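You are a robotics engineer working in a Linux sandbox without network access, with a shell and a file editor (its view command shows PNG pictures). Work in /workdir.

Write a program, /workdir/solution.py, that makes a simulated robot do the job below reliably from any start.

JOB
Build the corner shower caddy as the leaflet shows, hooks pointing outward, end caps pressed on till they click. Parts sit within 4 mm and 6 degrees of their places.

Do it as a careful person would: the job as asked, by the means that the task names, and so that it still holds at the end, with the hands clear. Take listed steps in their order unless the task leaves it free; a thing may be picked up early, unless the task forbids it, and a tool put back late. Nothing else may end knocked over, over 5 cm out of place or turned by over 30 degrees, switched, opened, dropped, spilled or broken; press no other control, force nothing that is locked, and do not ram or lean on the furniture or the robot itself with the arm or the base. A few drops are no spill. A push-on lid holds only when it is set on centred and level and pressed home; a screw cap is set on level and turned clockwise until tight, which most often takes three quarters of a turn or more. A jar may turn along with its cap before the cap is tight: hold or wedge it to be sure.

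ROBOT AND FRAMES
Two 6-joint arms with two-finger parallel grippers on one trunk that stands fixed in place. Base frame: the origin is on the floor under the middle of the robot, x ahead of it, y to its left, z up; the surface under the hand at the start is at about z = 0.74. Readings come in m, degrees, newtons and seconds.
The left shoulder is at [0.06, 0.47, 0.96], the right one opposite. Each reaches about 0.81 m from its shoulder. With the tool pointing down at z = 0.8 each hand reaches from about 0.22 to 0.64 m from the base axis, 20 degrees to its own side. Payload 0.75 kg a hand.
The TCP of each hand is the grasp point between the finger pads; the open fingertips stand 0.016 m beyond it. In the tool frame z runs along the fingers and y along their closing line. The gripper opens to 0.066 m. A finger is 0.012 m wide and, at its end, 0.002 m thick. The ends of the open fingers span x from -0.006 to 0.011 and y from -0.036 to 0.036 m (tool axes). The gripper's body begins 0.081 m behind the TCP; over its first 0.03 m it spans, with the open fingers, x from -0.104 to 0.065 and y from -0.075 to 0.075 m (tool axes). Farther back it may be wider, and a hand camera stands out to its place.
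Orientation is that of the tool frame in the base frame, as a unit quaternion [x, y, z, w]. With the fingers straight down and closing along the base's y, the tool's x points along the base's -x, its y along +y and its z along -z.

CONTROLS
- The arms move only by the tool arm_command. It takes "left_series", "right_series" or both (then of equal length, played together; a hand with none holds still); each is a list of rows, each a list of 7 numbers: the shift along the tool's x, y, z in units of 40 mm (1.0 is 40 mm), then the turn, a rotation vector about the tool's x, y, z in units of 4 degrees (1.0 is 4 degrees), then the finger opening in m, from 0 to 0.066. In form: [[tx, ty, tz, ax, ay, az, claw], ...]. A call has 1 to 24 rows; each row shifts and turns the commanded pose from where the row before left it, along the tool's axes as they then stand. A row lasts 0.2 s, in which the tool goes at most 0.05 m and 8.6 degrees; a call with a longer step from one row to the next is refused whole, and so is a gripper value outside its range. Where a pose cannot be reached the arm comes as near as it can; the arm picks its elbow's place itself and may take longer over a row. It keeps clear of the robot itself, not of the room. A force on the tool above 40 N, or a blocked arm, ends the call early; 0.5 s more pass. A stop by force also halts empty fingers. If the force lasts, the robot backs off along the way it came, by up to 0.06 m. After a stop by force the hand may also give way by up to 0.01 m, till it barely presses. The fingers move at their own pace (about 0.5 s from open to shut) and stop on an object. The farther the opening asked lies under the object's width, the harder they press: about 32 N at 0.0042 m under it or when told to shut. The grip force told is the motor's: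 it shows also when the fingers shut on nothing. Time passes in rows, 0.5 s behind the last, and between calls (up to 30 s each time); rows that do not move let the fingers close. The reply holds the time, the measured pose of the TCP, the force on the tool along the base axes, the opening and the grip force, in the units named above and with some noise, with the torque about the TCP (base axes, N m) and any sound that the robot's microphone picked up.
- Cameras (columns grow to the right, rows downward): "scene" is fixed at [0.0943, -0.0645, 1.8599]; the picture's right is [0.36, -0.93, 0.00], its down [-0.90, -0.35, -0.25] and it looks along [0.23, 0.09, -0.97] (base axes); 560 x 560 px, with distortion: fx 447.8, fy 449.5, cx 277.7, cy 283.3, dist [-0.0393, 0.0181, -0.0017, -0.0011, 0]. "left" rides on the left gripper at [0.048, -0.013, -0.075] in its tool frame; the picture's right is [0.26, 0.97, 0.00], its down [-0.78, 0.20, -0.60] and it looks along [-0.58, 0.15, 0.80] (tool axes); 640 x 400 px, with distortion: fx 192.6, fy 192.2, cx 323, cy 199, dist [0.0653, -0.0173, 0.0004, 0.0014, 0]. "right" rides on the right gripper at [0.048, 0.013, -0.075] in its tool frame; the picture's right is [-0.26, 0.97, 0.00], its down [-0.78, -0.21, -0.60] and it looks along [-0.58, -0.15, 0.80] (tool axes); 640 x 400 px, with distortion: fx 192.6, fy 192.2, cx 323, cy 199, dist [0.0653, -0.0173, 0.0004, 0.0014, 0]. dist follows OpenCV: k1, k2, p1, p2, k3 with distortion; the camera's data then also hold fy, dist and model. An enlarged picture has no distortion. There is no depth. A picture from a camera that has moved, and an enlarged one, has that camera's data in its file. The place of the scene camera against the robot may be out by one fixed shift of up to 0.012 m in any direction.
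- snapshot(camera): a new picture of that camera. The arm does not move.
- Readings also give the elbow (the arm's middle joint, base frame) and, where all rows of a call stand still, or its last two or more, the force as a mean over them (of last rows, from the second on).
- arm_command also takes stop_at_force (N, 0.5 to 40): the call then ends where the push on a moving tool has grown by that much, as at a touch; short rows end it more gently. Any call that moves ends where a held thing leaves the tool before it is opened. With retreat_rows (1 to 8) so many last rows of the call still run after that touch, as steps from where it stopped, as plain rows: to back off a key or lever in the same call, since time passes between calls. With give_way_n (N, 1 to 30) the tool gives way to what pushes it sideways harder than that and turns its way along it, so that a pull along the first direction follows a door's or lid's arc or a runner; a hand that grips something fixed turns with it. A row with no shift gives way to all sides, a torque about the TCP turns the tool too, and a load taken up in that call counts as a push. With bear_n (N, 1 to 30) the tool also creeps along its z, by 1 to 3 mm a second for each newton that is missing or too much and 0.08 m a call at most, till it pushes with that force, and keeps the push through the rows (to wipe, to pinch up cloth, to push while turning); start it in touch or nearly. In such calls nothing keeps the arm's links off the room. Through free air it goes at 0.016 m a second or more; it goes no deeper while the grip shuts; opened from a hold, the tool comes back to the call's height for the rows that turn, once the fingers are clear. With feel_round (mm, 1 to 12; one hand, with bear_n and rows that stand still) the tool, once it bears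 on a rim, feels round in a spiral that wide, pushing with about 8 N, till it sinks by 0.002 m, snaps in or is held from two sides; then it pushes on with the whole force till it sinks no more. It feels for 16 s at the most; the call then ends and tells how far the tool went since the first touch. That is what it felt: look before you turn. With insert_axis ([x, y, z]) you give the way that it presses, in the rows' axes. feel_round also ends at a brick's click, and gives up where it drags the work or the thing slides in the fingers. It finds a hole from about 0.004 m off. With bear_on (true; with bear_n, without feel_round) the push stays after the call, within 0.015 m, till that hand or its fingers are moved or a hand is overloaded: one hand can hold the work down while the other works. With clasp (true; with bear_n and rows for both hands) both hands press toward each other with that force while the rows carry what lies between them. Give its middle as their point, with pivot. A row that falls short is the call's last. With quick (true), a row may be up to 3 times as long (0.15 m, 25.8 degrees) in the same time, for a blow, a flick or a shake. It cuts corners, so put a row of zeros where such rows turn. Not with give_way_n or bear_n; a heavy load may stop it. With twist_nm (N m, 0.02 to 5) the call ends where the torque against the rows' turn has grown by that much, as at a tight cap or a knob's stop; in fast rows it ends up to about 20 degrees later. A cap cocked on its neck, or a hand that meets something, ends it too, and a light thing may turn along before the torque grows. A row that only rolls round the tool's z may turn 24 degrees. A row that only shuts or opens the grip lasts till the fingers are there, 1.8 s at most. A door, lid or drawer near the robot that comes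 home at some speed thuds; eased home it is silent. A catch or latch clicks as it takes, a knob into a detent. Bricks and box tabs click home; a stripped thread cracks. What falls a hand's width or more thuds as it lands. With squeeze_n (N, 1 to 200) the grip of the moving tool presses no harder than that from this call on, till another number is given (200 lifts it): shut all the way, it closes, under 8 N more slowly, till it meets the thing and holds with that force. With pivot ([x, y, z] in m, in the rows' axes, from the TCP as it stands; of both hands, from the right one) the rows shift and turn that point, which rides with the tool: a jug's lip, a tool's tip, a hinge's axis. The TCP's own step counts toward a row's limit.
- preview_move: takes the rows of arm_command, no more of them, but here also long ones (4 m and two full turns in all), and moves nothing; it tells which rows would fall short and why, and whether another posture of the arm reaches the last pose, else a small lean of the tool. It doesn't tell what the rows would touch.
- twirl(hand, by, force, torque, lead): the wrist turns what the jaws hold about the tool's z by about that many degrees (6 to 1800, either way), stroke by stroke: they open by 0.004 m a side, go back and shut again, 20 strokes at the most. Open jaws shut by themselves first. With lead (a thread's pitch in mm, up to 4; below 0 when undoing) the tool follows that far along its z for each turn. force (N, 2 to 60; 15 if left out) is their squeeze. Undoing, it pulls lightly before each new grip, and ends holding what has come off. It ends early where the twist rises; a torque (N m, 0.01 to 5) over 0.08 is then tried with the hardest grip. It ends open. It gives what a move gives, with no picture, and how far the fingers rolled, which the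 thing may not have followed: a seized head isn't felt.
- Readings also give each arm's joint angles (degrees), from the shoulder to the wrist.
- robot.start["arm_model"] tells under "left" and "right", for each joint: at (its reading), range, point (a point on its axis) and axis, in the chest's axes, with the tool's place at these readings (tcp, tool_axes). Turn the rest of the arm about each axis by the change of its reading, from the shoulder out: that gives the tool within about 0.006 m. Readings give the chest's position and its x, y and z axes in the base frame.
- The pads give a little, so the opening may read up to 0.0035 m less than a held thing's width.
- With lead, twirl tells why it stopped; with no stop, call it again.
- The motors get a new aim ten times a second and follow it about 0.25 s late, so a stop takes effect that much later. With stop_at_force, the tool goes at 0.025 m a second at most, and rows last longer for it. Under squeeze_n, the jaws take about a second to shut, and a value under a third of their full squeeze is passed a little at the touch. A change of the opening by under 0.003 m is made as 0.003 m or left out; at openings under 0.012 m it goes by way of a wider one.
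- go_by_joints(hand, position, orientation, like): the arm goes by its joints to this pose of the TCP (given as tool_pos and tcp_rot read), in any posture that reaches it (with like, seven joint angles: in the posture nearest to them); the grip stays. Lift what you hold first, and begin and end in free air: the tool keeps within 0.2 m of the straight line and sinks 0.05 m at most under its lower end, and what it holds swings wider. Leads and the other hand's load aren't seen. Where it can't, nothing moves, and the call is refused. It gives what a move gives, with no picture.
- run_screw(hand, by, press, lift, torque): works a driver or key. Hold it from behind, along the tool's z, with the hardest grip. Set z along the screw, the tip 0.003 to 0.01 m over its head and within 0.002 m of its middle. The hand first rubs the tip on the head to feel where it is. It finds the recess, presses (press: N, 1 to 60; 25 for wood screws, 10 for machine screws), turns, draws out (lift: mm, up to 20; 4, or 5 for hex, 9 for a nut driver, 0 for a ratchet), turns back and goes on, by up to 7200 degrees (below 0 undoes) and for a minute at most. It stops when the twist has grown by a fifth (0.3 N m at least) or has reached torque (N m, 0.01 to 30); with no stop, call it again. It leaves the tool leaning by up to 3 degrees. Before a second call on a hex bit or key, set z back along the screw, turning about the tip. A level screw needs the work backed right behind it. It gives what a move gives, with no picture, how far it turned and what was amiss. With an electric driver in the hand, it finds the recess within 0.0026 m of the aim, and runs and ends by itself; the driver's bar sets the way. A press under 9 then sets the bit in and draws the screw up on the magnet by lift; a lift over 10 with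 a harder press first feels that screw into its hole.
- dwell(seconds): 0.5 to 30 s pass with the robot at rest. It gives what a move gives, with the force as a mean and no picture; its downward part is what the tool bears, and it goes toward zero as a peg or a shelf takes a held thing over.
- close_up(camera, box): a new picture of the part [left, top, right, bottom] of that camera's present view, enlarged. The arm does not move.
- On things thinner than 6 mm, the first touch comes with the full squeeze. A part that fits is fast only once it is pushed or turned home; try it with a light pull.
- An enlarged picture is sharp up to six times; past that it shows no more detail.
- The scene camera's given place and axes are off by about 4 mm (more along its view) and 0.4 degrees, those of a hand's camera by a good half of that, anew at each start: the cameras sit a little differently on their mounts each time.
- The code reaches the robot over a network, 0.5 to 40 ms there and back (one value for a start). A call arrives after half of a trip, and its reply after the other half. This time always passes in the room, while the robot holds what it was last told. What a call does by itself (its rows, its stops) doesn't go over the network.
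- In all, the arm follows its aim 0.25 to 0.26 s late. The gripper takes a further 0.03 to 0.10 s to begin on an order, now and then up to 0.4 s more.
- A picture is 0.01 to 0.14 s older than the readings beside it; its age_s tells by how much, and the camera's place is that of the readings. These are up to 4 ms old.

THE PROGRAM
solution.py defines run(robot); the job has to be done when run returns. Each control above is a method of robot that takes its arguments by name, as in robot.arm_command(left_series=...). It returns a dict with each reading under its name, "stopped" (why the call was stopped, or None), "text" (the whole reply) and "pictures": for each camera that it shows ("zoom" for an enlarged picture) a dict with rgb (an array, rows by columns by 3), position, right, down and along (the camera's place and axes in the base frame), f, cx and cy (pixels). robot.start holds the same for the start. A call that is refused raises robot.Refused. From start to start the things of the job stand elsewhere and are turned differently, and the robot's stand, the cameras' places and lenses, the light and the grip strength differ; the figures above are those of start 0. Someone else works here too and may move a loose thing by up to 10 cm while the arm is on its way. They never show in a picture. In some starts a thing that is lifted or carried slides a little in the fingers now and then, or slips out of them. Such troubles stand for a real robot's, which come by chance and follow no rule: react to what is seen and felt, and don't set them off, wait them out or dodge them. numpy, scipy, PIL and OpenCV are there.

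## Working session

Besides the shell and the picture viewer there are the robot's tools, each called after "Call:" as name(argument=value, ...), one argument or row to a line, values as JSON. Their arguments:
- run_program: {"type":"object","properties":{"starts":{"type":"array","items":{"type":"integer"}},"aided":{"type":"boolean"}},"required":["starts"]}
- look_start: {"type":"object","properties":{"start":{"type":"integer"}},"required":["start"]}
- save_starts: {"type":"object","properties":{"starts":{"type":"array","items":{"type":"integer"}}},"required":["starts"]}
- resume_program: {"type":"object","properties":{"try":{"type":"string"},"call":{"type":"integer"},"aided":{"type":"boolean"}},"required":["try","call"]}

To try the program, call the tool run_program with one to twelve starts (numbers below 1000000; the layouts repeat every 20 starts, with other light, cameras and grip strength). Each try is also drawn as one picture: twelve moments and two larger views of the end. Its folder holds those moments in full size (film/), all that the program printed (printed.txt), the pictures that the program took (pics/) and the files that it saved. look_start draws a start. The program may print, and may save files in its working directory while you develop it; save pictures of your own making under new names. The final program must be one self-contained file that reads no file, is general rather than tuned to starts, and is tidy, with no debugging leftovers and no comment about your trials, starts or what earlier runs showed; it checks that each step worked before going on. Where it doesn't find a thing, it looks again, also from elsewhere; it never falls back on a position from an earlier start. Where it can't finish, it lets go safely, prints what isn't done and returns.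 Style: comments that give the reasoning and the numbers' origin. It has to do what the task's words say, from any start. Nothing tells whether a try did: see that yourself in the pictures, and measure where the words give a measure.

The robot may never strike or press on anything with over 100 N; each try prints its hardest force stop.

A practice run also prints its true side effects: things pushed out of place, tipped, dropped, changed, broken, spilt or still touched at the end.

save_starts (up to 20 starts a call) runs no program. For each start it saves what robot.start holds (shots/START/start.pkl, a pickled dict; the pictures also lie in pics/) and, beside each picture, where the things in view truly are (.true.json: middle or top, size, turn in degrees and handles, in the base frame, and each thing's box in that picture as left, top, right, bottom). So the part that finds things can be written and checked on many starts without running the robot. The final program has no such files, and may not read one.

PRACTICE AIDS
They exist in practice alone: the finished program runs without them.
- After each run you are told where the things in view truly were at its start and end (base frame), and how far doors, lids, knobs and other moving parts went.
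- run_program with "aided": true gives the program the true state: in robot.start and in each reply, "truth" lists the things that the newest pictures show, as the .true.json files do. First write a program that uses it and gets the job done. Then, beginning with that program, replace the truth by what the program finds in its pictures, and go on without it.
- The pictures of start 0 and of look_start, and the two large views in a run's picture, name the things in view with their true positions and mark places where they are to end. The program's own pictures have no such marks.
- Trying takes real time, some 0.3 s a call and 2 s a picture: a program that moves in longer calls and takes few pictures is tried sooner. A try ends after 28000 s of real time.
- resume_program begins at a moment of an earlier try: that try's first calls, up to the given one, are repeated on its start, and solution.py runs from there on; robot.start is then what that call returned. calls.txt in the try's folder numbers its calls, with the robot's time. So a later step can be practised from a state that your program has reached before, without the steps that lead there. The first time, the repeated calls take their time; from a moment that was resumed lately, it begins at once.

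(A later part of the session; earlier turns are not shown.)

```bash
cd /workdir && cat >> /tmp/pv.py <<'E'
class R: start=pickle.load(open('/workdir/shots/0/start.pkl','rb'))
b=m.Bench(R)
X=[];Y=[]
for side,path,text in O:
    arm=b.left if side=='left' else b.right
    k=int(re.search(r'\(row (\d+)',text).group(1))-1 if 'short' in text else 24
    for i in range(max(0,k-2) if k<24 else 23,min(k+1,24)):
        q=path[i];F=arm.frames(q)
        X.append((side,q,F));Y.append(i==k)
Y=np.array(Y)
cloud=np.r_[m.HAND_CLOUD,m.finger_cloud(40)[::5]]
rows=[]
for (side,q,F),y in zip(X,Y):
    P=m.apply(F[-1],cloud);sh=F[0][:3,3]
    d=m.length((P-sh)[:,:2]);j=d.argmin();i=P[:,0].argmin()
    rows.append((d.min(),P[j,2],P[i,0],abs(P[i,1]),P[i,2],q[2],q[1],y))
rows=np.array(rows);np.set_printoptions(precision=3)
r=rows[np.argsort(rows[:,0])]
for lo in np.arange(.0,.24,.01):
    s=(r[:,0]>=lo)&(r[:,0]<lo+.01);print(round(lo,2),s.sum(),int(r[s,-1].sum()))
print(r[(r[:,-1]>0)][-28:])
pickle.dump((X,Y),open('/tmp/pv.pkl','wb'))
E
python3 /tmp/pv.py | tail -n +7
```

```text
0.0 0 0
0.01 3 1
0.02 3 1
0.03 8 1
0.04 5 0
0.05 12 0
0.06 6 0
0.07 9 0
0.08 10 2
0.09 12 3
0.1 33 4
0.11 22 4
0.12 26 5
0.13 26 5
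0.14 30 4
0.15 34 2
0.16 40 4
0.17 39 5
0.18 42 2
0.19 24 2
0.2 23 1
0.21 30 1
0.22 29 2
0.23 30 1
[[ 0.387  0.933  0.112  0.049  0.878 83.335 40.474  1.   ]
 [ 0.387  0.961  0.081  0.036  0.959 81.532 35.809  1.   ]
 [ 0.389  0.889  0.133  0.022  0.908 97.916 30.816  1.   ]
 [ 0.389  0.911  0.121  0.043  0.919 99.631 31.17   1.   ]
 [ 0.39   0.919  0.129  0.032  0.936 94.942 29.033  1.   ]
 [ 0.394  0.927  0.082  0.016  0.918 92.719 29.174  1.   ]
 [ 0.394  1.006  0.099  0.007  0.908 98.924 30.079  1.   ]
 [ 0.395  0.915  0.056  0.066  0.961 69.481 49.089  1.   ]
 [ 0.398  0.981  0.054  0.012  0.918 68.896 46.006  1.   ]
 [ 0.402  0.808  0.13   0.026  0.898 67.696 50.197  1.   ]
 [ 0.403  0.909  0.087  0.011  0.931 95.549 29.006  1.   ]
 [ 0.405  0.913  0.103  0.028  0.913 96.655 41.154  1.   ]
 [ 0.408  0.929  0.005  0.047  1.002 71.235 43.971  1.   ]
 [ 0.41   0.88   0.053  0.045  0.954 81.951 43.123  1.   ]
 [ 0.415  0.9    0.16   0.009  0.972 82.689 41.021  1.   ]
 [ 0.424  0.939  0.08   0.004  0.927 77.961 38.312  1.   ]
 [ 0.424  0.951  0.074  0.009  0.948 74.059 38.986  1.   ]
 [ 0.428  0.954  0.098  0.015  0.92  62.522 48.281  1.   ]
 [ 0.434  0.879  0.104  0.094  0.928 55.313 58.981  1.   ]
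 [ 0.436  0.895  0.091  0.029  0.925 69.966 44.424  1.   ]
 [ 0.437  0.867  0.099  0.021  0.897 70.018 47.467  1.   ]
 [ 0.438  0.866  0.082  0.023  0.931 85.658 43.93   1.   ]
 [ 0.438  0.881  0.117  0.061  0.966 64.363 51.714  1.   ]
 [ 0.446  0.871  0.139  0.057  0.885 75.399 45.479  1.   ]
 [ 0.454  0.908  0.168  0.024  0.97  57.063 55.315  1.   ]
 [ 0.455  0.861  0.096  0.033  0.879 67.436 48.765  1.   ]
 [ 0.458  0.874  0.078  0.045  0.938 66.924 52.177  1.   ]
 [ 0.464  0.902  0.118  0.021  0.916 53.557 53.165  1.   ]]
```

```bash
cd /workdir && cat > /tmp/pv2.py <<'E'
import sys,pickle;sys.path.insert(0,'/workdir/dev')
import harness,numpy as np,cv2
m=harness.load()
X,Y=pickle.load(open('/tmp/pv.pkl','rb'))
cloud=np.r_[m.HAND_CLOUD,m.finger_cloud(40)[::5]]
# carve: free space swept by free samples
free=np.concatenate([m.apply(F[-1],cloud) for (s,q,F),y in zip(X,Y) if not y]);free[:,1]=abs(free[:,1])
ims=[]
for z0,z1 in ((.72,.8),(.8,.86),(.86,.92),(.92,.98),(.98,1.04),(1.04,1.1),(1.1,1.2),(1.2,1.4)):
    im=np.full((300,500,3),255,'u1');P=free[(free[:,2]>z0)&(free[:,2]<z1)]
    u=(P[:,1]*600).astype(int);v=(240-P[:,0]*600).astype(int);ok=(u>=0)&(u<500)&(v>=0)&(v<300);im[v[ok],u[ok]]=(0,120,0)
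    for x in (0,.1,.2,.3): cv2.line(im,(0,int(240-x*600)),(499,int(240-x*600)),(255,0,0))
    for y in np.arange(0,.8,.1): cv2.line(im,(int(y*600),0),(int(y*600),299),(255,150,150))
    cv2.putText(im,f'{z0}-{z1}',(4,290),0,.5,(0,0,0));ims.append(im)
harness.sheet(ims,'/tmp/free.png',3)
np.set_printoptions(precision=3)
for (s,q,F),y in zip(X,Y):
    if y and abs(F[-1][1,3])>.2:
        P=m.apply(F[-1],cloud);d=m.length((P-F[0][:3,3])[:,:2]);j=d.argmin()
        up=np.linspace(F[1][:3,3],m.apply(F[1],[0,0,.3]),30);du=m.cKDTree(up).query(P)[0].min()
        print(s[0],q.round(),F[-1][:3,3],round(d.min(),3),P[j],(cloud[j]*1000).round(),round(du,3))
E
python3 /tmp/pv2.py
```

```text
r [  55.   10.  133.   12.   47. -126.] [ 0.185 -0.238  0.812] 0.196 [ 0.166 -0.306  0.9  ] [-26.  76. -79.] 0.203
l [ 54.  -3. 156. -51.  54. 144.] [0.246 0.512 0.845] 0.096 [0.134 0.531 0.907] [  26.  -76. -101.] 0.102
r [ 80.  15. 141. -54.  51. 150.] [ 0.223 -0.268  0.809] 0.175 [ 0.128 -0.309  0.897] [  -5.  -76. -112.] 0.182
r [ 50.  -2. 154. -22.  26.  89.] [ 0.213 -0.336  0.799] 0.115 [ 0.147 -0.394  0.905] [  26.  -76. -112.] 0.128
r [ 71.  -1. 144. -23.  53. 117.] [ 0.184 -0.307  0.839] 0.139 [ 0.123 -0.345  0.922] [  5. -76. -79.] 0.143
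l [ -42.   -7.  149.    3.   39. -139.] [0.211 0.339 0.827] 0.119 [0.176 0.441 0.926] [-108.   27.  -95.] 0.12
l [ 68.  -2. 149. -32.  39. 120.] [0.201 0.639 0.821] 0.138 [0.12  0.594 0.897] [ 26. -76. -90.] 0.142
r [ 53.  -7. 149. -15.  60. 146.] [ 0.18  -0.385  0.847] 0.099 [ 0.11  -0.385  0.935] [-26. -76. -79.] 0.102
l [-47.   9. 141. -11.  31. 114.] [0.216 0.272 0.788] 0.173 [0.164 0.331 0.869] [-26. -76. -79.] 0.183
r [-72. -13. 159.  37.  29. -93.] [ 0.173 -0.631  0.828] 0.101 [ 0.127 -0.545  0.925] [  26.   76. -112.] 0.106
r [ -52.   12.  144.   25.   32. -136.] [ 0.234 -0.618  0.772] 0.153 [ 0.17  -0.576  0.855] [-26.  76. -79.] 0.172
l [ 39. -13. 152.  -6.  44. 125.] [0.209 0.57  0.842] 0.104 [0.137 0.54  0.923] [-26. -76. -79.] 0.106
r [  44.   18.  138.   25.   23. -100.] [ 0.236 -0.252  0.754] 0.194 [ 0.195 -0.33   0.86 ] [  26.   76. -112.] 0.219
r [-43.  -0. 149.   6.  30. -94.] [ 0.226 -0.612  0.804] 0.14 [ 0.156 -0.572  0.914] [  16.   76. -112.] 0.147
r [ 91.  -1. 142. -39.  48. 118.] [ 0.147 -0.232  0.848] 0.164 [ 0.075 -0.307  0.939] [  26.  -76. -112.] 0.165
r [ 73.   5. 132. -17.  56. 125.] [ 0.179 -0.244  0.843] 0.19 [ 0.135 -0.296  0.933] [-26. -76. -79.] 0.192
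l [ 60.   3. 147. -30.  38. 130.] [0.216 0.62  0.805] 0.14 [0.16  0.569 0.899] [-26. -76. -90.] 0.146
r [ -71.    3.  148.   36.   50. -130.] [ 0.202 -0.609  0.823] 0.126 [ 0.121 -0.58   0.893] [ 16.  76. -79.] 0.133
r [  29.   16.  145.   39.   34. -144.] [ 0.211 -0.305  0.765] 0.149 [ 0.166 -0.365  0.849] [-26.  76. -79.] 0.171
l [-67.   8. 140.  30.  24. -69.] [0.213 0.214 0.801] 0.212 [0.141 0.275 0.881] [  66.   28. -100.] 0.212
r [ 13.  10. 157. -64.  27. 149.] [ 0.253 -0.511  0.771] 0.103 [ 0.163 -0.462  0.863] [  26.  -76. -112.] 0.14
r [ 29.  -1. 154.  -1.  28. 138.] [ 0.224 -0.381  0.795] 0.105 [ 0.165 -0.474  0.891] [-108.  -27.  -95.] 0.106
l [  -7.  -48.  152.   19.   86. -121.] [0.143 0.524 0.945] 0.02 [0.079 0.477 1.045] [ -16.   76. -101.] 0.055
l [ -37.    7.  149.    7.   25. -113.] [0.238 0.349 0.778] 0.137 [0.174 0.395 0.858] [-26.  76. -79.] 0.153
r [ 69.  -6. 146. -18.  38.  79.] [ 0.179 -0.262  0.842] 0.151 [ 0.136 -0.34   0.948] [  26.  -76. -112.] 0.151
r [ -62.    7.  157.  105.   30. -151.] [ 0.26  -0.646  0.803] 0.137 [ 0.114 -0.596  0.958] [  30.   24. -215.] 0.137
r [ 87.   1. 139. -29.  54. 121.] [ 0.148 -0.244  0.849] 0.17 [ 0.095 -0.303  0.924] [  5. -76. -79.] 0.172
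l [-22.   7. 141. -32.  56. 133.] [0.205 0.318 0.825] 0.147 [0.178 0.381 0.911] [-16. -76. -79.] 0.153
r [ -62.   -1.  150.   29.   48. -126.] [ 0.199 -0.582  0.821] 0.111 [ 0.134 -0.552  0.905] [ -5.  76. -79.] 0.117
r [ 75.  18. 140. -51.  60. 153.] [ 0.24  -0.313  0.816] 0.161 [ 0.147 -0.335  0.87 ] [  5. -76. -79.] 0.17
l [ -77.   11.  139.   33.   66. -146.] [0.196 0.325 0.838] 0.142 [0.123 0.343 0.922] [-26.  76. -79.] 0.147
l [-58.  -1. 145.   5.  29. -23.] [0.204 0.256 0.824] 0.175 [0.161 0.328 0.914] [  66.   28. -100.] 0.181
l [  19.    0.  145.   18.   59. -153.] [0.19  0.569 0.836] 0.12 [0.177 0.496 0.921] [-26.  76. -79.] 0.122
r [ 80.   1. 153. -55.  40. 127.] [ 0.196 -0.291  0.819] 0.124 [ 0.115 -0.36   0.908] [  26.  -76. -112.] 0.134
l [ -61.   10.  140.   26.   41. -127.] [0.222 0.294 0.794] 0.168 [0.172 0.344 0.882] [-26.  76. -79.] 0.177
l [ 69.  22. 139. -45.  43. 151.] [0.23  0.64  0.764] 0.167 [0.165 0.6   0.847] [-26. -76. -79.] 0.19
r [ 70.   8. 140. -29.  36. 109.] [ 0.202 -0.249  0.804] 0.18 [ 0.128 -0.304  0.907] [  26.  -76. -112.] 0.188
r [ 61.  20. 130. -19.  36. 124.] [ 0.237 -0.23   0.769] 0.222 [ 0.187 -0.288  0.852] [-26. -76. -79.] 0.236
r [ -57.  -11.  152.   22.   54. -133.] [ 0.191 -0.557  0.848] 0.087 [ 0.125 -0.528  0.934] [-26.  76. -79.] 0.09
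l [ -50.   -0.  147.   17.   44. -124.] [0.216 0.35  0.816] 0.127 [0.157 0.388 0.905] [-26.  76. -79.] 0.133
r [ 76.  -2. 158. -73.  28. 128.] [ 0.199 -0.281  0.814] 0.126 [ 0.142 -0.374  0.899] [  26.  -76. -112.] 0.135
l [ -81.  -34.  145.   21.  104. -148.] [0.138 0.43  0.986] 0.039 [0.056 0.431 1.062] [-26.  76. -79.] 0.064
r [ -56.  -12.  153.   27.   52. -120.] [ 0.205 -0.557  0.848] 0.095 [ 0.124 -0.54   0.921] [ 16.  76. -79.] 0.098
l [ 55. -12. 152. -30.  62. 117.] [0.206 0.525 0.864] 0.084 [0.12  0.528 0.936] [ 26. -76. -79.] 0.087
l [ -47.    0.  151.   26.   36. -121.] [0.228 0.368 0.804] 0.121 [0.153 0.392 0.881] [  5.  76. -79.] 0.13
r [ 31. -48. 153. -21.  87. 104.] [ 0.158 -0.494  0.946] 0.016 [ 0.076 -0.465  1.018] [ 26. -76. -79.] 0.053
```

View /tmp/free.png

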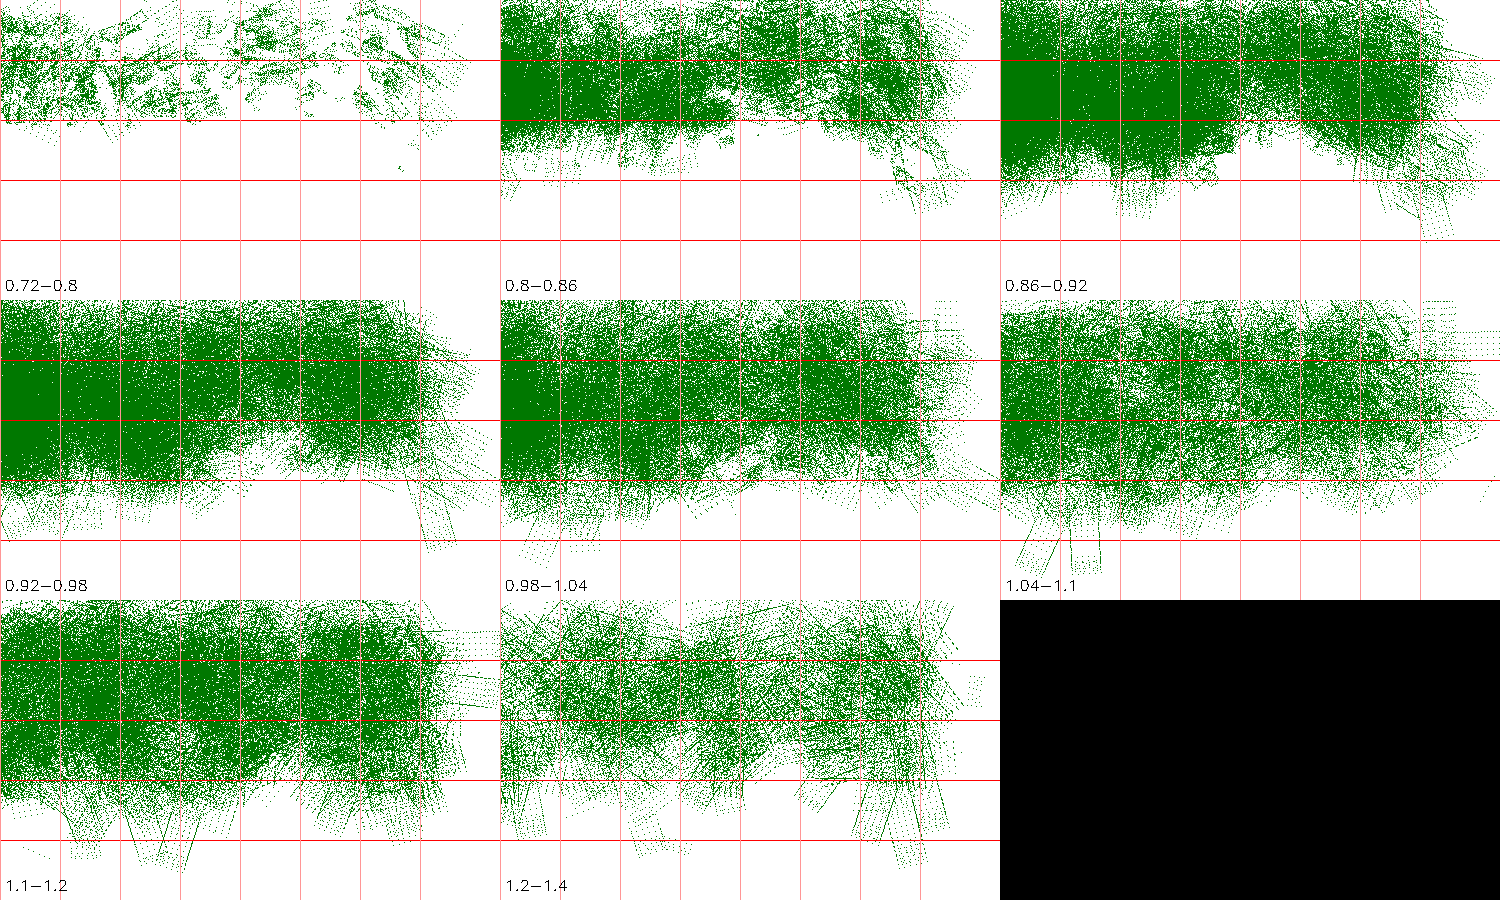

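```bash
cd /workdir && cat > /tmp/pv3.py <<'E'
import sys,pickle;sys.path.insert(0,'/workdir/dev')
import harness,numpy as np,cv2
from scipy.optimize import minimize
m=harness.load()
X,Y=pickle.load(open('/tmp/pv.pkl','rb'))
cloud=np.r_[m.HAND_CLOUD[::2],m.finger_cloud(66)[::8]]
P=np.array([m.apply(F[-1],cloud) for s,q,F in X]);P[...,1]=abs(P[...,1]);P=P.astype('f4')
def box(d): 
    d=np.stack(d,-1);return m.length(np.maximum(d,0))+np.minimum(d.max(-1),0)
def parts(p):
    x,y,z=P.transpose(2,0,1)
    return np.array([box([x-p[0],z-p[1],y-p[7]]).min(1),box([np.hypot(x-.06,y-.47)-p[2],z-p[3]]).min(1),box([x-p[4],y-p[5],z-p[6]]).min(1)])
def loss(p):
    d=parts(p).min(0)/.004;return np.sum(np.log(1+np.minimum(np.exp(np.clip(np.where(Y,d,-d),-30,30)),50)))
r=minimize(loss,[.2,.83,.1,.95,.1,.08,.92,.65],method='Nelder-Mead',options=dict(maxfev=500));np.set_printoptions(precision=3);print(r.x,r.fun)
D=parts(r.x);d=D.min(0)
for lo in np.arange(-.03,.06,.005): s=(d>=lo)&(d<lo+.005);print(round(lo,3),s.sum(),Y[s].sum())
for i in np.flatnonzero(Y&(d>.008)): print(X[i][1].round(),X[i][2][-1][:3,3],D[:,i])
E
OMP_NUM_THREADS=1 python3 /tmp/pv3.py
```

```text
[0.174 0.829 0.107 0.888 0.101 0.094 0.819 0.614] 100.26168746240118
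-0.03 0 0
-0.025 2 2
-0.02 2 1
-0.015 10 10
-0.01 32 27
-0.005 42 38
0.0 61 23
0.005 47 0
0.01 59 0
0.015 59 0
0.02 30 0
0.025 25 0
0.03 17 0
0.035 18 0
0.04 13 2
0.045 12 0
0.05 19 0
0.055 14 0
[  -7.  -48.  152.   19.   86. -121.] [0.143 0.524 0.945] [0.1   0.041 0.381]
[ -81.  -34.  145.   21.  104. -148.] [0.138 0.43  0.986] [0.141 0.082 0.296]
[ 31. -48. 153. -21.  87. 104.] [ 0.158 -0.494  0.946] [0.098 0.044 0.352]
```

```bash
cd /workdir && grep -h TEXT runs/02[0-7]*/log.txt | sed -E 's/[-0-9.]+/#/g' | sort | uniq -c | sort -rn | cut -c1-220; cat dev/seq.py; ls shots | wc -l
```

```text
     28 #  #   TEXT ['stops so far: #, the hardest at # N']
     18 #  #   TEXT ['heard: snap']
     18 #  #   TEXT ["right hand out of reach, approached as far as the arm can: row # (row #: the arm would meet the robot's body; short by # m and # degrees)"]
      4 # #   TEXT ['heard: snap']
      1 #  #   TEXT ['stops so far: #, the hardest at # N', 'stopped in row # (right hand): the force on the tool passed its limit at # N (the readings are from after the stop); the commanded pose is now the measured one
      1 #  #   TEXT ['stopped in row # (right hand): the held thing left the tool; the commanded pose is now the measured one']
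      1 #  #   TEXT ['stopped in row # (left hand): the held thing left the tool; the commanded pose is now the measured one']
      1 #  #   TEXT ['heard: thud, thud, thud, thud']
      1 #  #   TEXT ['heard: thud, thud']
      1  #  #   TEXT ['heard: thud, thud']
      1  #   #   TEXT ['stopped in row # (right hand): the held thing left the tool; the commanded pose is now the measured one']
import os,sys
os.environ['OMP_NUM_THREADS']='1'
sys.path.insert(0,'/workdir/dev')
import harness,numpy as np,glob
m=harness.load()
class F: start=harness.pickle.load(open('/workdir/shots/0/start.pkl','rb'))
def seq(run):
    run=glob.glob('/workdir/runs/'+run+'*')[0];C=harness.calls(run);b=m.Bench(F);out=[]
    for arm in b.arms: arm.read(C[0][3]);arm.sent=arm.hand.anchor
    for n,name,kw,r in C:
        if name=='arm_command':
            side=list(kw)[0].split('_')[0];arm=getattr(b,side);arm.read(r);aims=[]
            for row in kw[side+'_series']:
                arm.sent=arm.sent@m.from_vector(np.r_[np.array(row[:3])*.04,np.array(row[3:6])*4*m.DEG]);aims.append(arm.solve(arm.sent))
            out.append((n,side,np.array(aims),arm.q,arm.hand.anchor,r))
            if r['stopped']: arm.sent=arm.hand.anchor
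    return out
if __name__=='__main__':
  S=seq(sys.argv[1])
  for rng in sys.argv[2:]:
    a,z=map(int,rng.split('-'))
    for n,side,aims,q,T,r in S:
        if a<=n<=z: print(n,side[0],len(aims),'lag',aims[-1]-q,'swing',(aims[-1]-aims[min(1,len(aims)-1)]).round(1),(T[:3,3]*1000).round(1),r['t'])
    print()
40
```

```bash
cd /workdir && python3 - <<'E'
p='dev/s5_world.py';s=open(p).read()
old=s[s.index("def room("):s.index("def outline(")]
new='''def room(obstacles, points, most=25.0):
    """The gap (mm) between these points and the obstacles, the table or the robot's stand. The beam
    and the arms' feet on it are as large as preview_move has them, and 8 mm more for the readings' error."""
    x, y, z = points.T
    beam, feet = np.maximum(x - 0.182, z - 0.837), np.maximum(np.hypot(x - 0.06, np.abs(y) - 0.47) - 0.115, z - 0.896)
    gap = obstacles.query(points, distance_upper_bound=most * MM)[0]
    return min(np.min([gap, z - TABLE_Z, beam, feet]) / MM, most)


'''
s=s.replace(old,new);open(p,'w').write(s)
p='dev/s4_arm.py';s=open(p).read()
s=s.replace('''                raise self.halted(self.reply["stopped"])
''','''                raise self.halted(self.reply["stopped"])
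            if "out of reach" in self.reply["text"]:
                raise self.halted("fell short")
''');open(p,'w').write(s)
E
python3 - <<'E'
import json
d=json.load(open('/workdir/shots/0/pics/000_scene.true.json'));print([k for k in d]);print([(t['name'],t['centre'],t.get('yaw')) for t in d['things']][-8:])
E
grep -E "CONFIRM (board|rack)|site" runs/027*/log.txt | cut -c1-120
```

```text
['time_s', 'things']
[('short leg', [0.305, 0.196, 0.797], -93.0), ('flannel hook', [0.289, -0.371, 0.777], -95.0), ('flannel hook', [0.283, -0.43, 0.777], -95.0), ('drip pan', [0.329, 0.098, 0.751], -6.0), ('soap pan', [0.286, -0.013, 0.75], 5.0), ('drain grid', [0.338, -0.107, 0.752], 17.0), ('rose soap', [0.274, -0.19, 0.75], 5.0), ('brush pot', [0.322, -0.279, 0.775], -80.0)]
runs/027_start0/log.txt: 40  135    CONFIRM rack 0.51 [0.3  0.28 0.74] 0
runs/027_start0/log.txt: 43  146    CONFIRM rack 0.57 [0.3  0.32 0.74] 0
runs/027_start0/log.txt: 71  181    CONFIRM board 0.9 [ 0.26 -0.4   0.74] 0
runs/027_start0/log.txt: 74  186 site [390.   0. 740.] 0.39
runs/027_start1/log.txt: 21   86    CONFIRM rack 0.67 [0.41 0.28 0.74] 0
runs/027_start1/log.txt: 29  118    CONFIRM board 0.87 [ 0.4  -0.47  0.74] 0
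runs/027_start1/log.txt: 35  130 site [421.08 -30.   740.  ] 0.46
runs/027_start15/log.txt: 28  101    CONFIRM rack 0.61 [0.37 0.29 0.74] 0
runs/027_start15/log.txt: 31  107    CONFIRM board 0.91 [ 0.39 -0.4   0.74] 0
runs/027_start15/log.txt: 34  112 site [400.24 -10.   740.  ] 0.41
runs/027_start3/log.txt: 26   91    CONFIRM rack 0.6 [0.4  0.3  0.74] 0
runs/027_start3/log.txt: 30  107    CONFIRM board 0.89 [ 0.39 -0.44  0.74] 0
runs/027_start3/log.txt: 33  111 site [414.7   0.  740. ] 0.42
runs/027_start5/log.txt: 27   87    CONFIRM rack 0.63 [0.37 0.3  0.74] 0
runs/027_start5/log.txt: 31   95    CONFIRM board 0.89 [ 0.38 -0.41  0.74] 0
runs/027_start5/log.txt: 34  103 site [404.67 -10.   740.  ] 0.42
```

```bash
cd /workdir && grep -hE "CONFIRM rack" runs/0[12]*/log.txt | awk '{print $5}' | sort -n | tr '\n' ' '; python3 mont.py /tmp/m.jpg 2 1 runs/027_start0/v/0040a_find.jpg runs/027_start0/v/0043a_find.jpg runs/027_start3/v/0026a_find.jpg runs/027_start0/v/0074a_legs.jpg; ./lg.sh 027_start0 2 74 | grep -vE "match|truth|travel" | cut -c1-150 | grep -E "rack|board|legs"
```

```text
0.51 0.57 0.58 0.59 0.6 0.6 0.61 0.62 0.63 0.63 0.66 0.67 0.67 0.67 0.67 0.68 0.68 0.68 0.72 0.72 0.74 0.75 0.79  40 135 CONFIRM rack 0.51 [0.3 0.28 0.74] 0
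 43 146 CONFIRM rack 0.57 [0.3 0.32 0.74] 0
 71 181 CONFIRM board 0.9 [ 0.26 -0.4 0.74] 0
 74 186 legs [ 0.63 -0.51 -0.49 0.48 0.6 -0.59]
```

View /tmp/m.jpg

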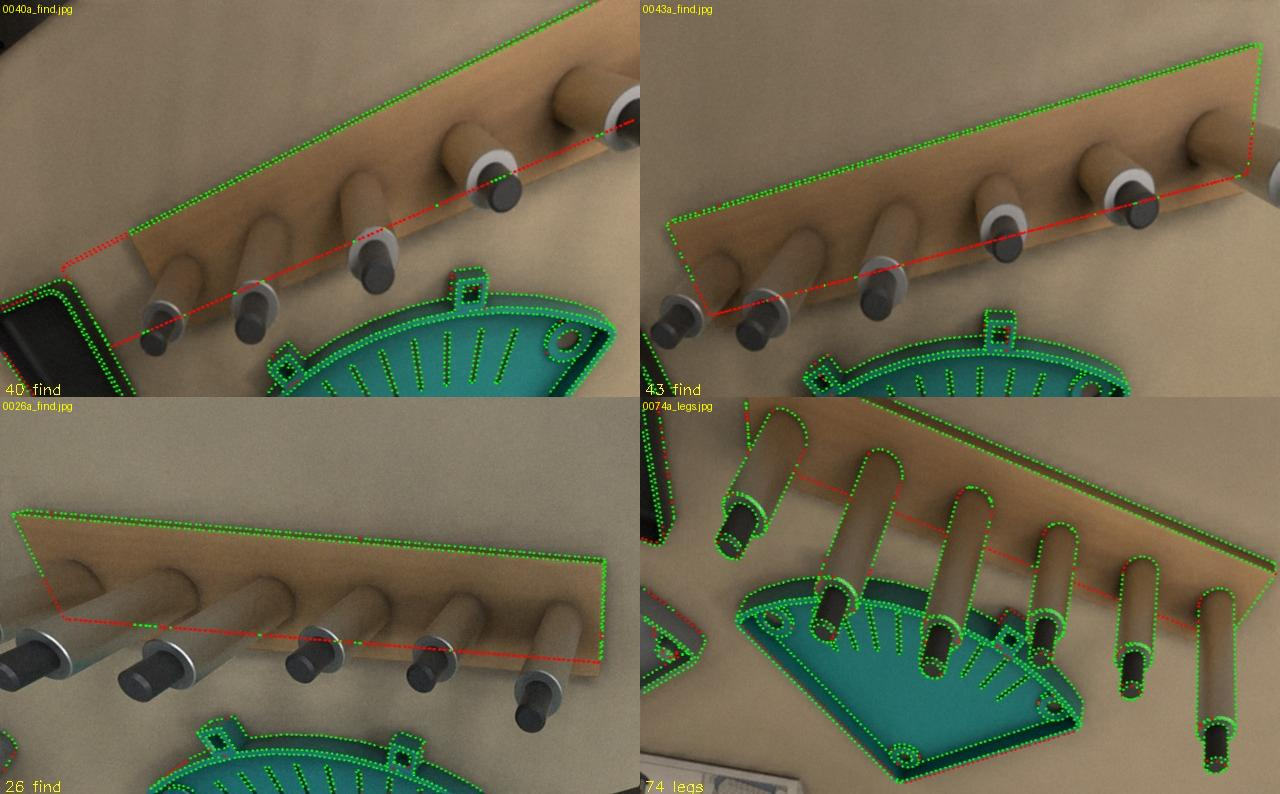

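```bash
cd /workdir && cat > /tmp/rk.py <<'E'
import sys,pickle,glob;sys.path.insert(0,'/workdir/dev')
import harness,numpy as np,cv2
m=harness.load();m.dev.quiet=True
class R: start=pickle.load(open('/workdir/shots/0/start.pkl','rb'));n=0
m.dev.robot=R
for st in (0,1,3,5,15):
    fs=sorted(glob.glob(f'runs/027_start{st}/v/*_look.pkl'));done=0
    for f in fs:
        b,(views,thing)=m.dev.unsnap(f,R)
        if thing in b.legs and thing.parent is b.rack:
            if not done: print(st,np.array([(m.inv(b.rack.T)@l.T)[:2,3]*1e3 for l in b.legs if l.parent is b.rack]).round(1).tolist())
            s0=b.estimate.save();out=[]
            for w in (24,25,26,27,28,29,30):
                b.estimate.restore(s0);b.rack.solids=[m.Solid(m.block((-145.8,145.8),(-w,w),(0,10),1),m.WOOD)]
                for l in b.legs:
                    if l.parent is b.rack: l.loosen(m.spread(4,0,0,0))
                b.rack.loosen(m.spread(4,0,0,0))
                b.match(views,b.known(),[b.rack],enough=0);out.append(b.agreement(views,[b.rack]))
            print('  ',np.array(out));done+=1
            if done>1: break
E
OMP_NUM_THREADS=1 python3 /tmp/rk.py
```

```text
0 [[125.5, -3.9], [-75.1, -3.9], [-25.0, -4.0], [25.3, -4.0], [75.5, -3.9], [-125.3, -4.0]]
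   [0.73 0.7  0.69 0.62 0.89 0.64 0.3 ]
   [0.5  0.5  0.5  0.61 0.9  0.43 0.47]
1 [[125.3, -4.0], [-25.4, -4.0], [-75.4, -1.5], [25.0, -4.0], [-125.4, -2.2], [75.2, -3.9]]
   [0.62 0.62 0.59 0.89 0.87 0.51 0.46]
   [0.62 0.59 0.6  0.73 0.98 0.62 0.39]
3 [[125.8, -3.9], [-24.5, -4.2], [-74.5, -3.8], [25.7, -4.1], [75.9, -3.9], [-125.2, -4.0]]
   [0.66 0.64 0.61 0.58 0.96 0.5  0.47]
   [0.46 0.46 0.47 0.62 0.83 0.42 0.49]
5 [[125.3, -3.9], [-75.3, -4.1], [-25.1, -3.9], [25.0, -4.1], [75.2, -3.9], [-125.7, -3.9]]
   [0.64 0.61 0.58 0.6  0.94 0.52 0.47]
   [0.46 0.46 0.46 0.68 0.83 0.46 0.47]
15 [[125.4, -4.0], [-75.0, -4.1], [-24.8, -4.0], [25.4, -3.9], [-125.2, -4.1], [75.4, -3.9]]
   [0.67 0.64 0.62 0.6  0.96 0.53 0.46]
   [0.45 0.45 0.43 0.61 0.85 0.43 0.48]
```

```bash
cd /workdir && python3 - <<'E'
p='dev/s2_parts.py';s=open(p).read()
s=s.replace("(-24.1, 24.1), (0, 10), 1)","(-28, 28), (0, 10), 1)");open(p,'w').write(s)
p='dev/s5_world.py';s=open(p).read()
s=s.replace('''        # Look-alikes reach 0.58. The legs, which are sorted out later, hide a third of their rack.
        return agreement > (0.55 if thing is self.rack else 0.66)
''','''        return agreement > 0.66  # a true fit bears out about 0.85 of the edges, a look-alike up to 0.58
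''')
old=s[s.index("        doubt, start, lead = spread(1.5, 0.3, 0.5, 0)"):s.index("            leg.put(self.rack, self.rack.T @ RACK_PLACES[number], doubt)")]
new='''        doubt, start = spread(1.5, 0.3, 0.5, 0), self.estimate.save()

        def trial(leg, place):
            leg.put(self.rack, self.rack.T @ place, doubt)
            agreement = self.match([view], [leg], [leg], reaches=(4, 2), enough=0.0)
            self.estimate.restore(start)
            return agreement

        scores = np.array([[trial(self.long_legs[0], place), trial(self.short_legs[0], place)] for place in RACK_PLACES])
        dev.note('legs', scores.T)  #D
        if scores.max(1).min() < 0.55:
            self.lose(self.rack)
            raise Mishap("the legs are not where the rack should have them")
        for leg, number in zip(self.legs, np.argsort(scores[:, 1] - scores[:, 0])):
'''
s=s.replace(old,new);open(p,'w').write(s)
E
cat > dev/mock.py <<'E'
"""Planning and logic without pictures: an ideal arm, and eyes that always agree."""
import os,sys,pickle,time,traceback
os.environ['OMP_NUM_THREADS']='1'
sys.path.insert(0,'/workdir/dev')
import harness,numpy as np
m=harness.load();dev=m.dev
for k in('show','look','compare','snap'): setattr(dev,k,lambda *a,**k:0)
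class Robot:
    class Refused(Exception): pass
    def __init__(s,st):
        s.start=pickle.load(open(f'/workdir/shots/{st}/start.pkl','rb'));s.r=dict(s.start,text='',stopped=None);s.n=0;s.bench=None;s.grab={}
    def arm_command(s,**kw):
        s.n+=1;(k,rows),=kw.items();side=k.split('_')[0];r=s.r
        T=m.pose(r[side+'_tool_pos'],m.Rotation.from_quat(r[side+'_tcp_rot']).as_matrix())
        assert 1<=len(rows)<=24
        for row in rows:
            assert np.all(np.isfinite(row)) and m.length(row[:3])*.04<=.05 and m.length(row[3:6])*4<=8.6 and 0<=row[6]<=.066,row
            T=T@m.from_vector(np.r_[np.array(row[:3])*.04,np.array(row[3:6])*4*m.DEG])
        s.r=r=dict(r);r[side+'_tool_pos']=T[:3,3];r[side+'_tcp_rot']=m.Rotation.from_matrix(T[:3,:3]).as_quat();r[side+'_grip_width']=max(rows[-1][6],s.grab.get(side,0));r['text']=''
        return r
def setup(st,rng=None):
    R=Robot(st);dev.robot=R;b=m.Bench(R);R.bench=b;f=m.Fitter(b);tr=harness.truth_of(st);used=set()
    def P(t,x): return m.pose(x['centre'])@m.turn('z',x['yaw'])@m.shift(*-np.array(harness.OFF[t.name]))
    poses={}
    for t in b.things:
        if t.name in harness.OFF:
            i=next(i for i,x in enumerate(tr) if x['name']==harness.TRUE.get(t.name,t.name) and i not in used);used.add(i);poses[t]=P(t,tr[i])
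    H=poses[b.hooks[0]].copy();H[:3,3]=(H[:3,3]+poses[b.hooks[1]][:3,3])/2;b.board.put(None,m.flat(H@m.shift(0,-35)),np.zeros(6))
    H=poses[b.legs[0]].copy();H[:3,3]=np.mean([poses[l][:3,3] for l in b.legs],0);b.rack.put(None,m.flat(H),np.zeros(6))
    for t,T in poses.items():
        if t not in b.hooks: t.put(b.rack if t in b.legs else None,T if t in b.legs else m.flat(T),np.zeros(6))
    for t in b.things: t.known=True
    front=min(m.apply(t.T,t.cloud)[:,0].min() for t in b.things)
    b.table=(m.PLAN[...,0]>front-.04)&(m.PLAN[...,0]<.72)&(abs(m.PLAN[...,1])<.62)
    b.survey=lambda:0;b.inspect=lambda *a,**k:[];b.agreement=lambda *a:.9;b.support=lambda v,t:([.9],[50])
    ap,lg,pr=f.approach,f.let_go,f.press
    def approach(thing,arm,hold,turned): T=ap(thing,arm,hold,turned);R.grab[arm.side]=(hold.width-1)*1e-3*(hold.width>3);return T
    def let_go(arm,on=None): R.grab[arm.side]=0;w=arm.width;arm.relax=lambda:0;lg(arm,on)
    def press(arm,forces): arm.snaps=1
    f.approach,f.let_go,f.press=approach,let_go,press
    return R,b,f
if __name__=='__main__':
    for st in map(int,sys.argv[1:]):
        os.makedirs(f'/tmp/mock{st}',exist_ok=True);dev.open(f'/tmp/mock{st}');t0=time.time();R,b,f=setup(st);out=[];m.print=lambda *a:out.append(' '.join(map(str,a)))
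        f.build();f.leave();L=open(f'/tmp/mock{st}/log.txt').read().split('\n')
        rooms=[float(l.split('room')[1].split()[0]) for l in L if 'room' in l and 'travel' in l]
        print(st,out,'calls',R.n,'aside',sum('ASIDE' in l for l in L),'room',min(rooms),'t',round(time.time()-t0),flush=True)
E
(python3 dev/mock.py 0 1 2 3 4 5 6 7 8 9 > /tmp/a.txt 2>&1 &  python3 dev/mock.py 10 11 12 13 14 15 16 17 18 19 > /tmp/b.txt 2>&1; wait); cat /tmp/a.txt /tmp/b.txt | cut -c1-250
```

```text
Still running in the background as job /tmp/bash_jobs.1000/185b968f6e00 (pid 7083).
```

```bash
cd /workdir && cat /tmp/a.txt /tmp/b.txt | cut -c1-250; wc -l /tmp/mock*/log.txt; tail -30 /tmp/mock0/log.txt | cut -c1-160
```

```text
0 ['Mishap: there is no way to take the end cap where it has to go', 'Mishap: there is no way to take the end cap where it has to go', 'Mishap: there is no way to take the end cap where it has to go', 'Mishap: there is no way to take the end cap wher
1 ['Mishap: the end cap does not go in', 'Mishap: the end cap does not go in', 'Mishap: the end cap does not go in', 'Mishap: the brush pot does not go in', 'Mishap: the brush pot does not go in', 'Mishap: the brush pot does not go in', 'The caddy is
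2 ['The caddy is built.'] calls 422 aside 5 room 22.11 t 69
3 ['Mishap: the end cap does not go in', 'Mishap: the end cap does not go in', 'Mishap: the end cap does not go in', 'The caddy is built.'] calls 480 aside 4 room 22.03 t 68
4 ['The caddy is built.'] calls 404 aside 4 room 22.22 t 64
5 ['Mishap: the end cap does not go in', 'Mishap: the end cap does not go in', 'Mishap: the end cap does not go in', 'Mishap: the brush pot does not go in', 'Mishap: the brush pot does not go in', 'Mishap: the brush pot does not go in', 'The caddy is
6 ['The caddy is built.'] calls 416 aside 4 room 23.14 t 66
10 ['Mishap: the end cap does not go in', 'Mishap: the end cap does not go in', 'Mishap: the end cap does not go in', 'Mishap: the end cap does not go in', 'Mishap: the end cap does not go in', 'Mishap: the end cap does not go in', 'Mishap: the end c
11 ['The caddy is built.'] calls 415 aside 5 room 22.0 t 63
12 ['Mishap: the end cap does not go in', 'Mishap: the end cap does not go in', 'Mishap: the end cap does not go in', 'Mishap: the brush pot does not go in', 'Mishap: the brush pot does not go in', 'Mishap: the brush pot does not go in', 'The caddy i
13 ['Mishap: the end cap does not go in', 'Mishap: the end cap does not go in', 'Mishap: the end cap does not go in', 'The caddy is built.'] calls 479 aside 4 room 22.18 t 65
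14 ['Mishap: the end cap does not go in', 'Mishap: the end cap does not go in', 'Mishap: the end cap does not go in', 'The caddy is built.'] calls 477 aside 4 room 22.03 t 66
15 ['Mishap: the brush pot does not go in', 'Mishap: the brush pot does not go in', 'Mishap: the brush pot does not go in', 'The caddy is built.'] calls 482 aside 4 room 22.21 t 69
16 ['Mishap: the soap pan does not go in', 'Mishap: the soap pan does not go in', 'Mishap: the soap pan does not go in', 'Mishap: the soap pan does not go in', 'Mishap: the soap pan does not go in', 'Mishap: the soap pan does not go in', 'The caddy i
17 ['The caddy is built.'] calls 406 aside 4 room 22.51 t 69
   307 /tmp/mock0/log.txt
   498 /tmp/mock1/log.txt
   580 /tmp/mock10/log.txt
   347 /tmp/mock11/log.txt
   498 /tmp/mock12/log.txt
   415 /tmp/mock13/log.txt
   415 /tmp/mock14/log.txt
   419 /tmp/mock15/log.txt
   531 /tmp/mock16/log.txt
   337 /tmp/mock17/log.txt
   188 /tmp/mock18/log.txt
   350 /tmp/mock2/log.txt
   415 /tmp/mock3/log.txt
   338 /tmp/mock4/log.txt
   516 /tmp/mock5/log.txt
   344 /tmp/mock6/log.txt
   471 /tmp/mock7/log.txt
  6969 total
322   76    review long leg [0.9] [50]
322   76    review hook [0.9] [50]
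322   76    review hook [0.9] [50]
322   76    review short leg [0.9] [50]
322   76    review short leg [0.9] [50]
322   76    review short leg [0.9] [50]
322   76    review end cap [0.9] [50]
322   76    review end cap [0.9] [50]
322   76 FIT end cap
322   77 ASIDE end cap
322   92 MISHAP there is no way to take the end cap where it has to go
322   92 REVIEW
322   93    review hook shelf [0.9] [50]
322   93    review soap shelf [0.9] [50]
322   93    review drip pan [0.9] [50]
322   93    review long leg [0.9] [50]
322   93    review long leg [0.9] [50]
322   93    review long leg [0.9] [50]
322   93    review hook [0.9] [50]
322   93    review hook [0.9] [50]
322   93    review short leg [0.9] [50]
322   93    review short leg [0.9] [50]
322   93    review short leg [0.9] [50]
322   93    review end cap [0.9] [50]
322   93    review end cap [0.9] [50]
322   93 FIT end cap
322   94 ASIDE end cap
322  107 MISHAP there is no way to take the end cap where it has to go
322  108   travel left [0.34 0.33 1.03] room 25.0 via 1.11 1.05 [-26. -18. 116.  -0.  67.   1.]
323  108   travel right [ 0.34 -0.33  1.03] room 25.0 via 1.1 1.05 [ 26. -18. 116.   0.  67.  -1.]
```

```bash
cd /workdir && kill -- -$(cat /tmp/bash_jobs.1000/185b968f6e00/pid); python3 - <<'E'
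import pickle
s=pickle.load(open('shots/0/start.pkl','rb'));a=s['arm_model']['right'];print([ (j['range']) for j in (a['joints'] if 'joints' in a else [])] or a)
p='dev/s5_world.py';s=open(p).read()
old=s[s.index("HAND_CLOUD = surface"):s.index("def outline(")]
new='''def room(obstacles, points, most=25.0):
    """The gap (mm) between these points and the obstacles or the table."""
    gap = obstacles.query(points, distance_upper_bound=most * MM)[0].min()
    return min(gap / MM, (points[:, 2].min() - TABLE_Z) / MM, most)


'''
s=s.replace(old,new)
s=s.replace('''                            room(obstacles, self.forearm(arm, q), 60) - 30)''','''                            room(obstacles, self.forearm(arm, q), 60) - 30, arm.off_stand(q))''')
open(p,'w').write(s)
p='dev/s2_parts.py';s=open(p).read()
s+='''

HAND_CLOUD = surface(HAND, 12)
FINGER_CLOUD = surface(finger_solids(0)[:1], 4)


def finger_cloud(opening):
    one = FINGER_CLOUD + [0, opening * MM / 2, 0]
    return np.r_[one, one * [1, -1, 1]]
'''
open(p,'w').write(s)
p='dev/s4_arm.py';s=open(p).read()
old=s[s.index("    def ease(self, T):"):s.index("    def bearing(")]
new='''    def off_stand(self, q, opening=WIDE_OPEN):
        """The gap (mm) between the hand and the robot's stand: a beam, and on it a round foot
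        for each arm. Their sizes are those by which preview_move goes."""
        x, y, z = apply(self.frames(q)[-1], np.r_[HAND_CLOUD, finger_cloud(opening)[::4]]).T
        feet = np.hypot(x - self.shoulder[0], np.abs(y) - abs(self.shoulder[1])) - 0.107
        return min(np.maximum(x - 0.174, z - 0.829).min(), np.maximum(feet, z - 0.888).min()) / MM

    def ease(self, T):
        """Degrees left to the nearest joint limit at T; below zero it cannot be taken."""
        q = self.joints_for(T)
        return min((q - LOWEST).min(), (HIGHEST - q).min())

'''
s=s.replace(old,new);open(p,'w').write(s)
p='dev/s6_task.py';s=open(p).read()
s=s.replace('''        gap = min(min(room(obstacles, apply(lifted(T, up), finger_cloud(opening))),
                      room(obstacles, apply(lifted(T, up), HAND_CLOUD)) - 3) for up in (0, 25, 55, 90))
        q = arm.joints_for(T)
''','''        q = arm.joints_for(T)
        gap = arm.off_stand(q, opening) - 4
        for over in (lifted(T, up) for up in (0, 25, 55, 90)):
            gap = min(gap, room(obstacles, apply(over, finger_cloud(opening))),
                      room(obstacles, apply(over, HAND_CLOUD)) - 3)
''')
s=s.replace("tilts=range(0, 61, 10)):","tilts=range(-20, 61, 10)):")
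open(p,'w').write(s)
p='dev/mock.py';s=open(p).read()
s=s.replace("dev=m.dev\n","dev=m.dev;m.LAG=m.LAG*0\n").replace("print(st,out,","print(st,[o[8:48] for o in out[:-1]][:3],out[-1][:30],")
open(p,'w').write(s)
E
(timeout 500 python3 dev/mock.py 0 1 2 3 4 > /tmp/a.txt 2>&1 &  timeout 500 python3 dev/mock.py 10 16 18 19 8 9 > /tmp/b.txt 2>&1; wait); cat /tmp/a.txt /tmp/b.txt | cut -c1-250; grep -E "choose end|ASIDE" /tmp/mock0/log.txt
```

```text
{'at': [44.13, 21.76, 0.0, 81.14, 0.05, 78.06, 43.8], 'range': [[-175.0, 175.0], [-104.0, 70.0], [0.0, 0.0], [2.0, 178.0], [-175.0, 175.0], [-105.0, 126.0], [-175.0, 175.0]], 'point': [[0.06, -0.47, -0.0481], [0.06, -0.47, 0.0], [0.06, -0.47, 0.0], [0.1795, -0.3541, 0.2565], [0.3195, -0.2183, 0.2119], [0.3894, -0.1504, 0.1896], [0.3881, -0.1516, 0.0848]], 'axis': [[0.0, 0.0, 1.0], [-0.6963, 0.7178, 0.0], [0.0, 0.0, 0.0], [-0.6963, 0.7178, 0.0], [0.6997, 0.6787, -0.2232], [-0.6961, 0.7179, 0.0008], [-0.0126, -0.0111, -0.9999]], 'slides': [False, False, False, False, False, False, False], 'tcp': [0.387, -0.1527, -0.0101], 'tool_axes': [[-0.9999, -0.0046, 0.0118], [-0.0047, 0.9999, -0.011], [-0.0118, -0.0111, -0.9999]]}
0 [] The caddy is built. calls 420 aside 5 room 22.2 t 67
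1 [] The caddy is built. calls 409 aside 4 room 22.06 t 72
2 [] The caddy is built. calls 421 aside 5 room 22.14 t 79
3 [] The caddy is built. calls 404 aside 4 room 22.23 t 67
4 [] The caddy is built. calls 402 aside 4 room 22.08 t 76
10 [] The caddy is built. calls 416 aside 4 room 22.2 t 69
16 [] The caddy is built. calls 394 aside 3 room 22.93 t 75
18 [] The caddy is built. calls 403 aside 4 room 22.23 t 71
19 [] The caddy is built. calls 406 aside 4 room 22.17 t 71
8 [] The caddy is built. calls 404 aside 4 room 22.05 t 74
9 [] The caddy is built. calls 407 aside 4 room 22.26 t 68
  0    1 ASIDE soap
 13    3 ASIDE drain grid
 25    4 ASIDE soap pan
 37    5 ASIDE drip pan
277   38  choose end cap 7.42 ('right', (array([ 0.,  0., 22.]), 20, 22))
296   43  choose end cap 9.84 ('right', (array([ 0.,  0., 23.]), 30, 22))
315   47  choose end cap 8.25 ('right', (array([ 0.,  0., 21.]), 10, 22))
386   61 ASIDE soap
```

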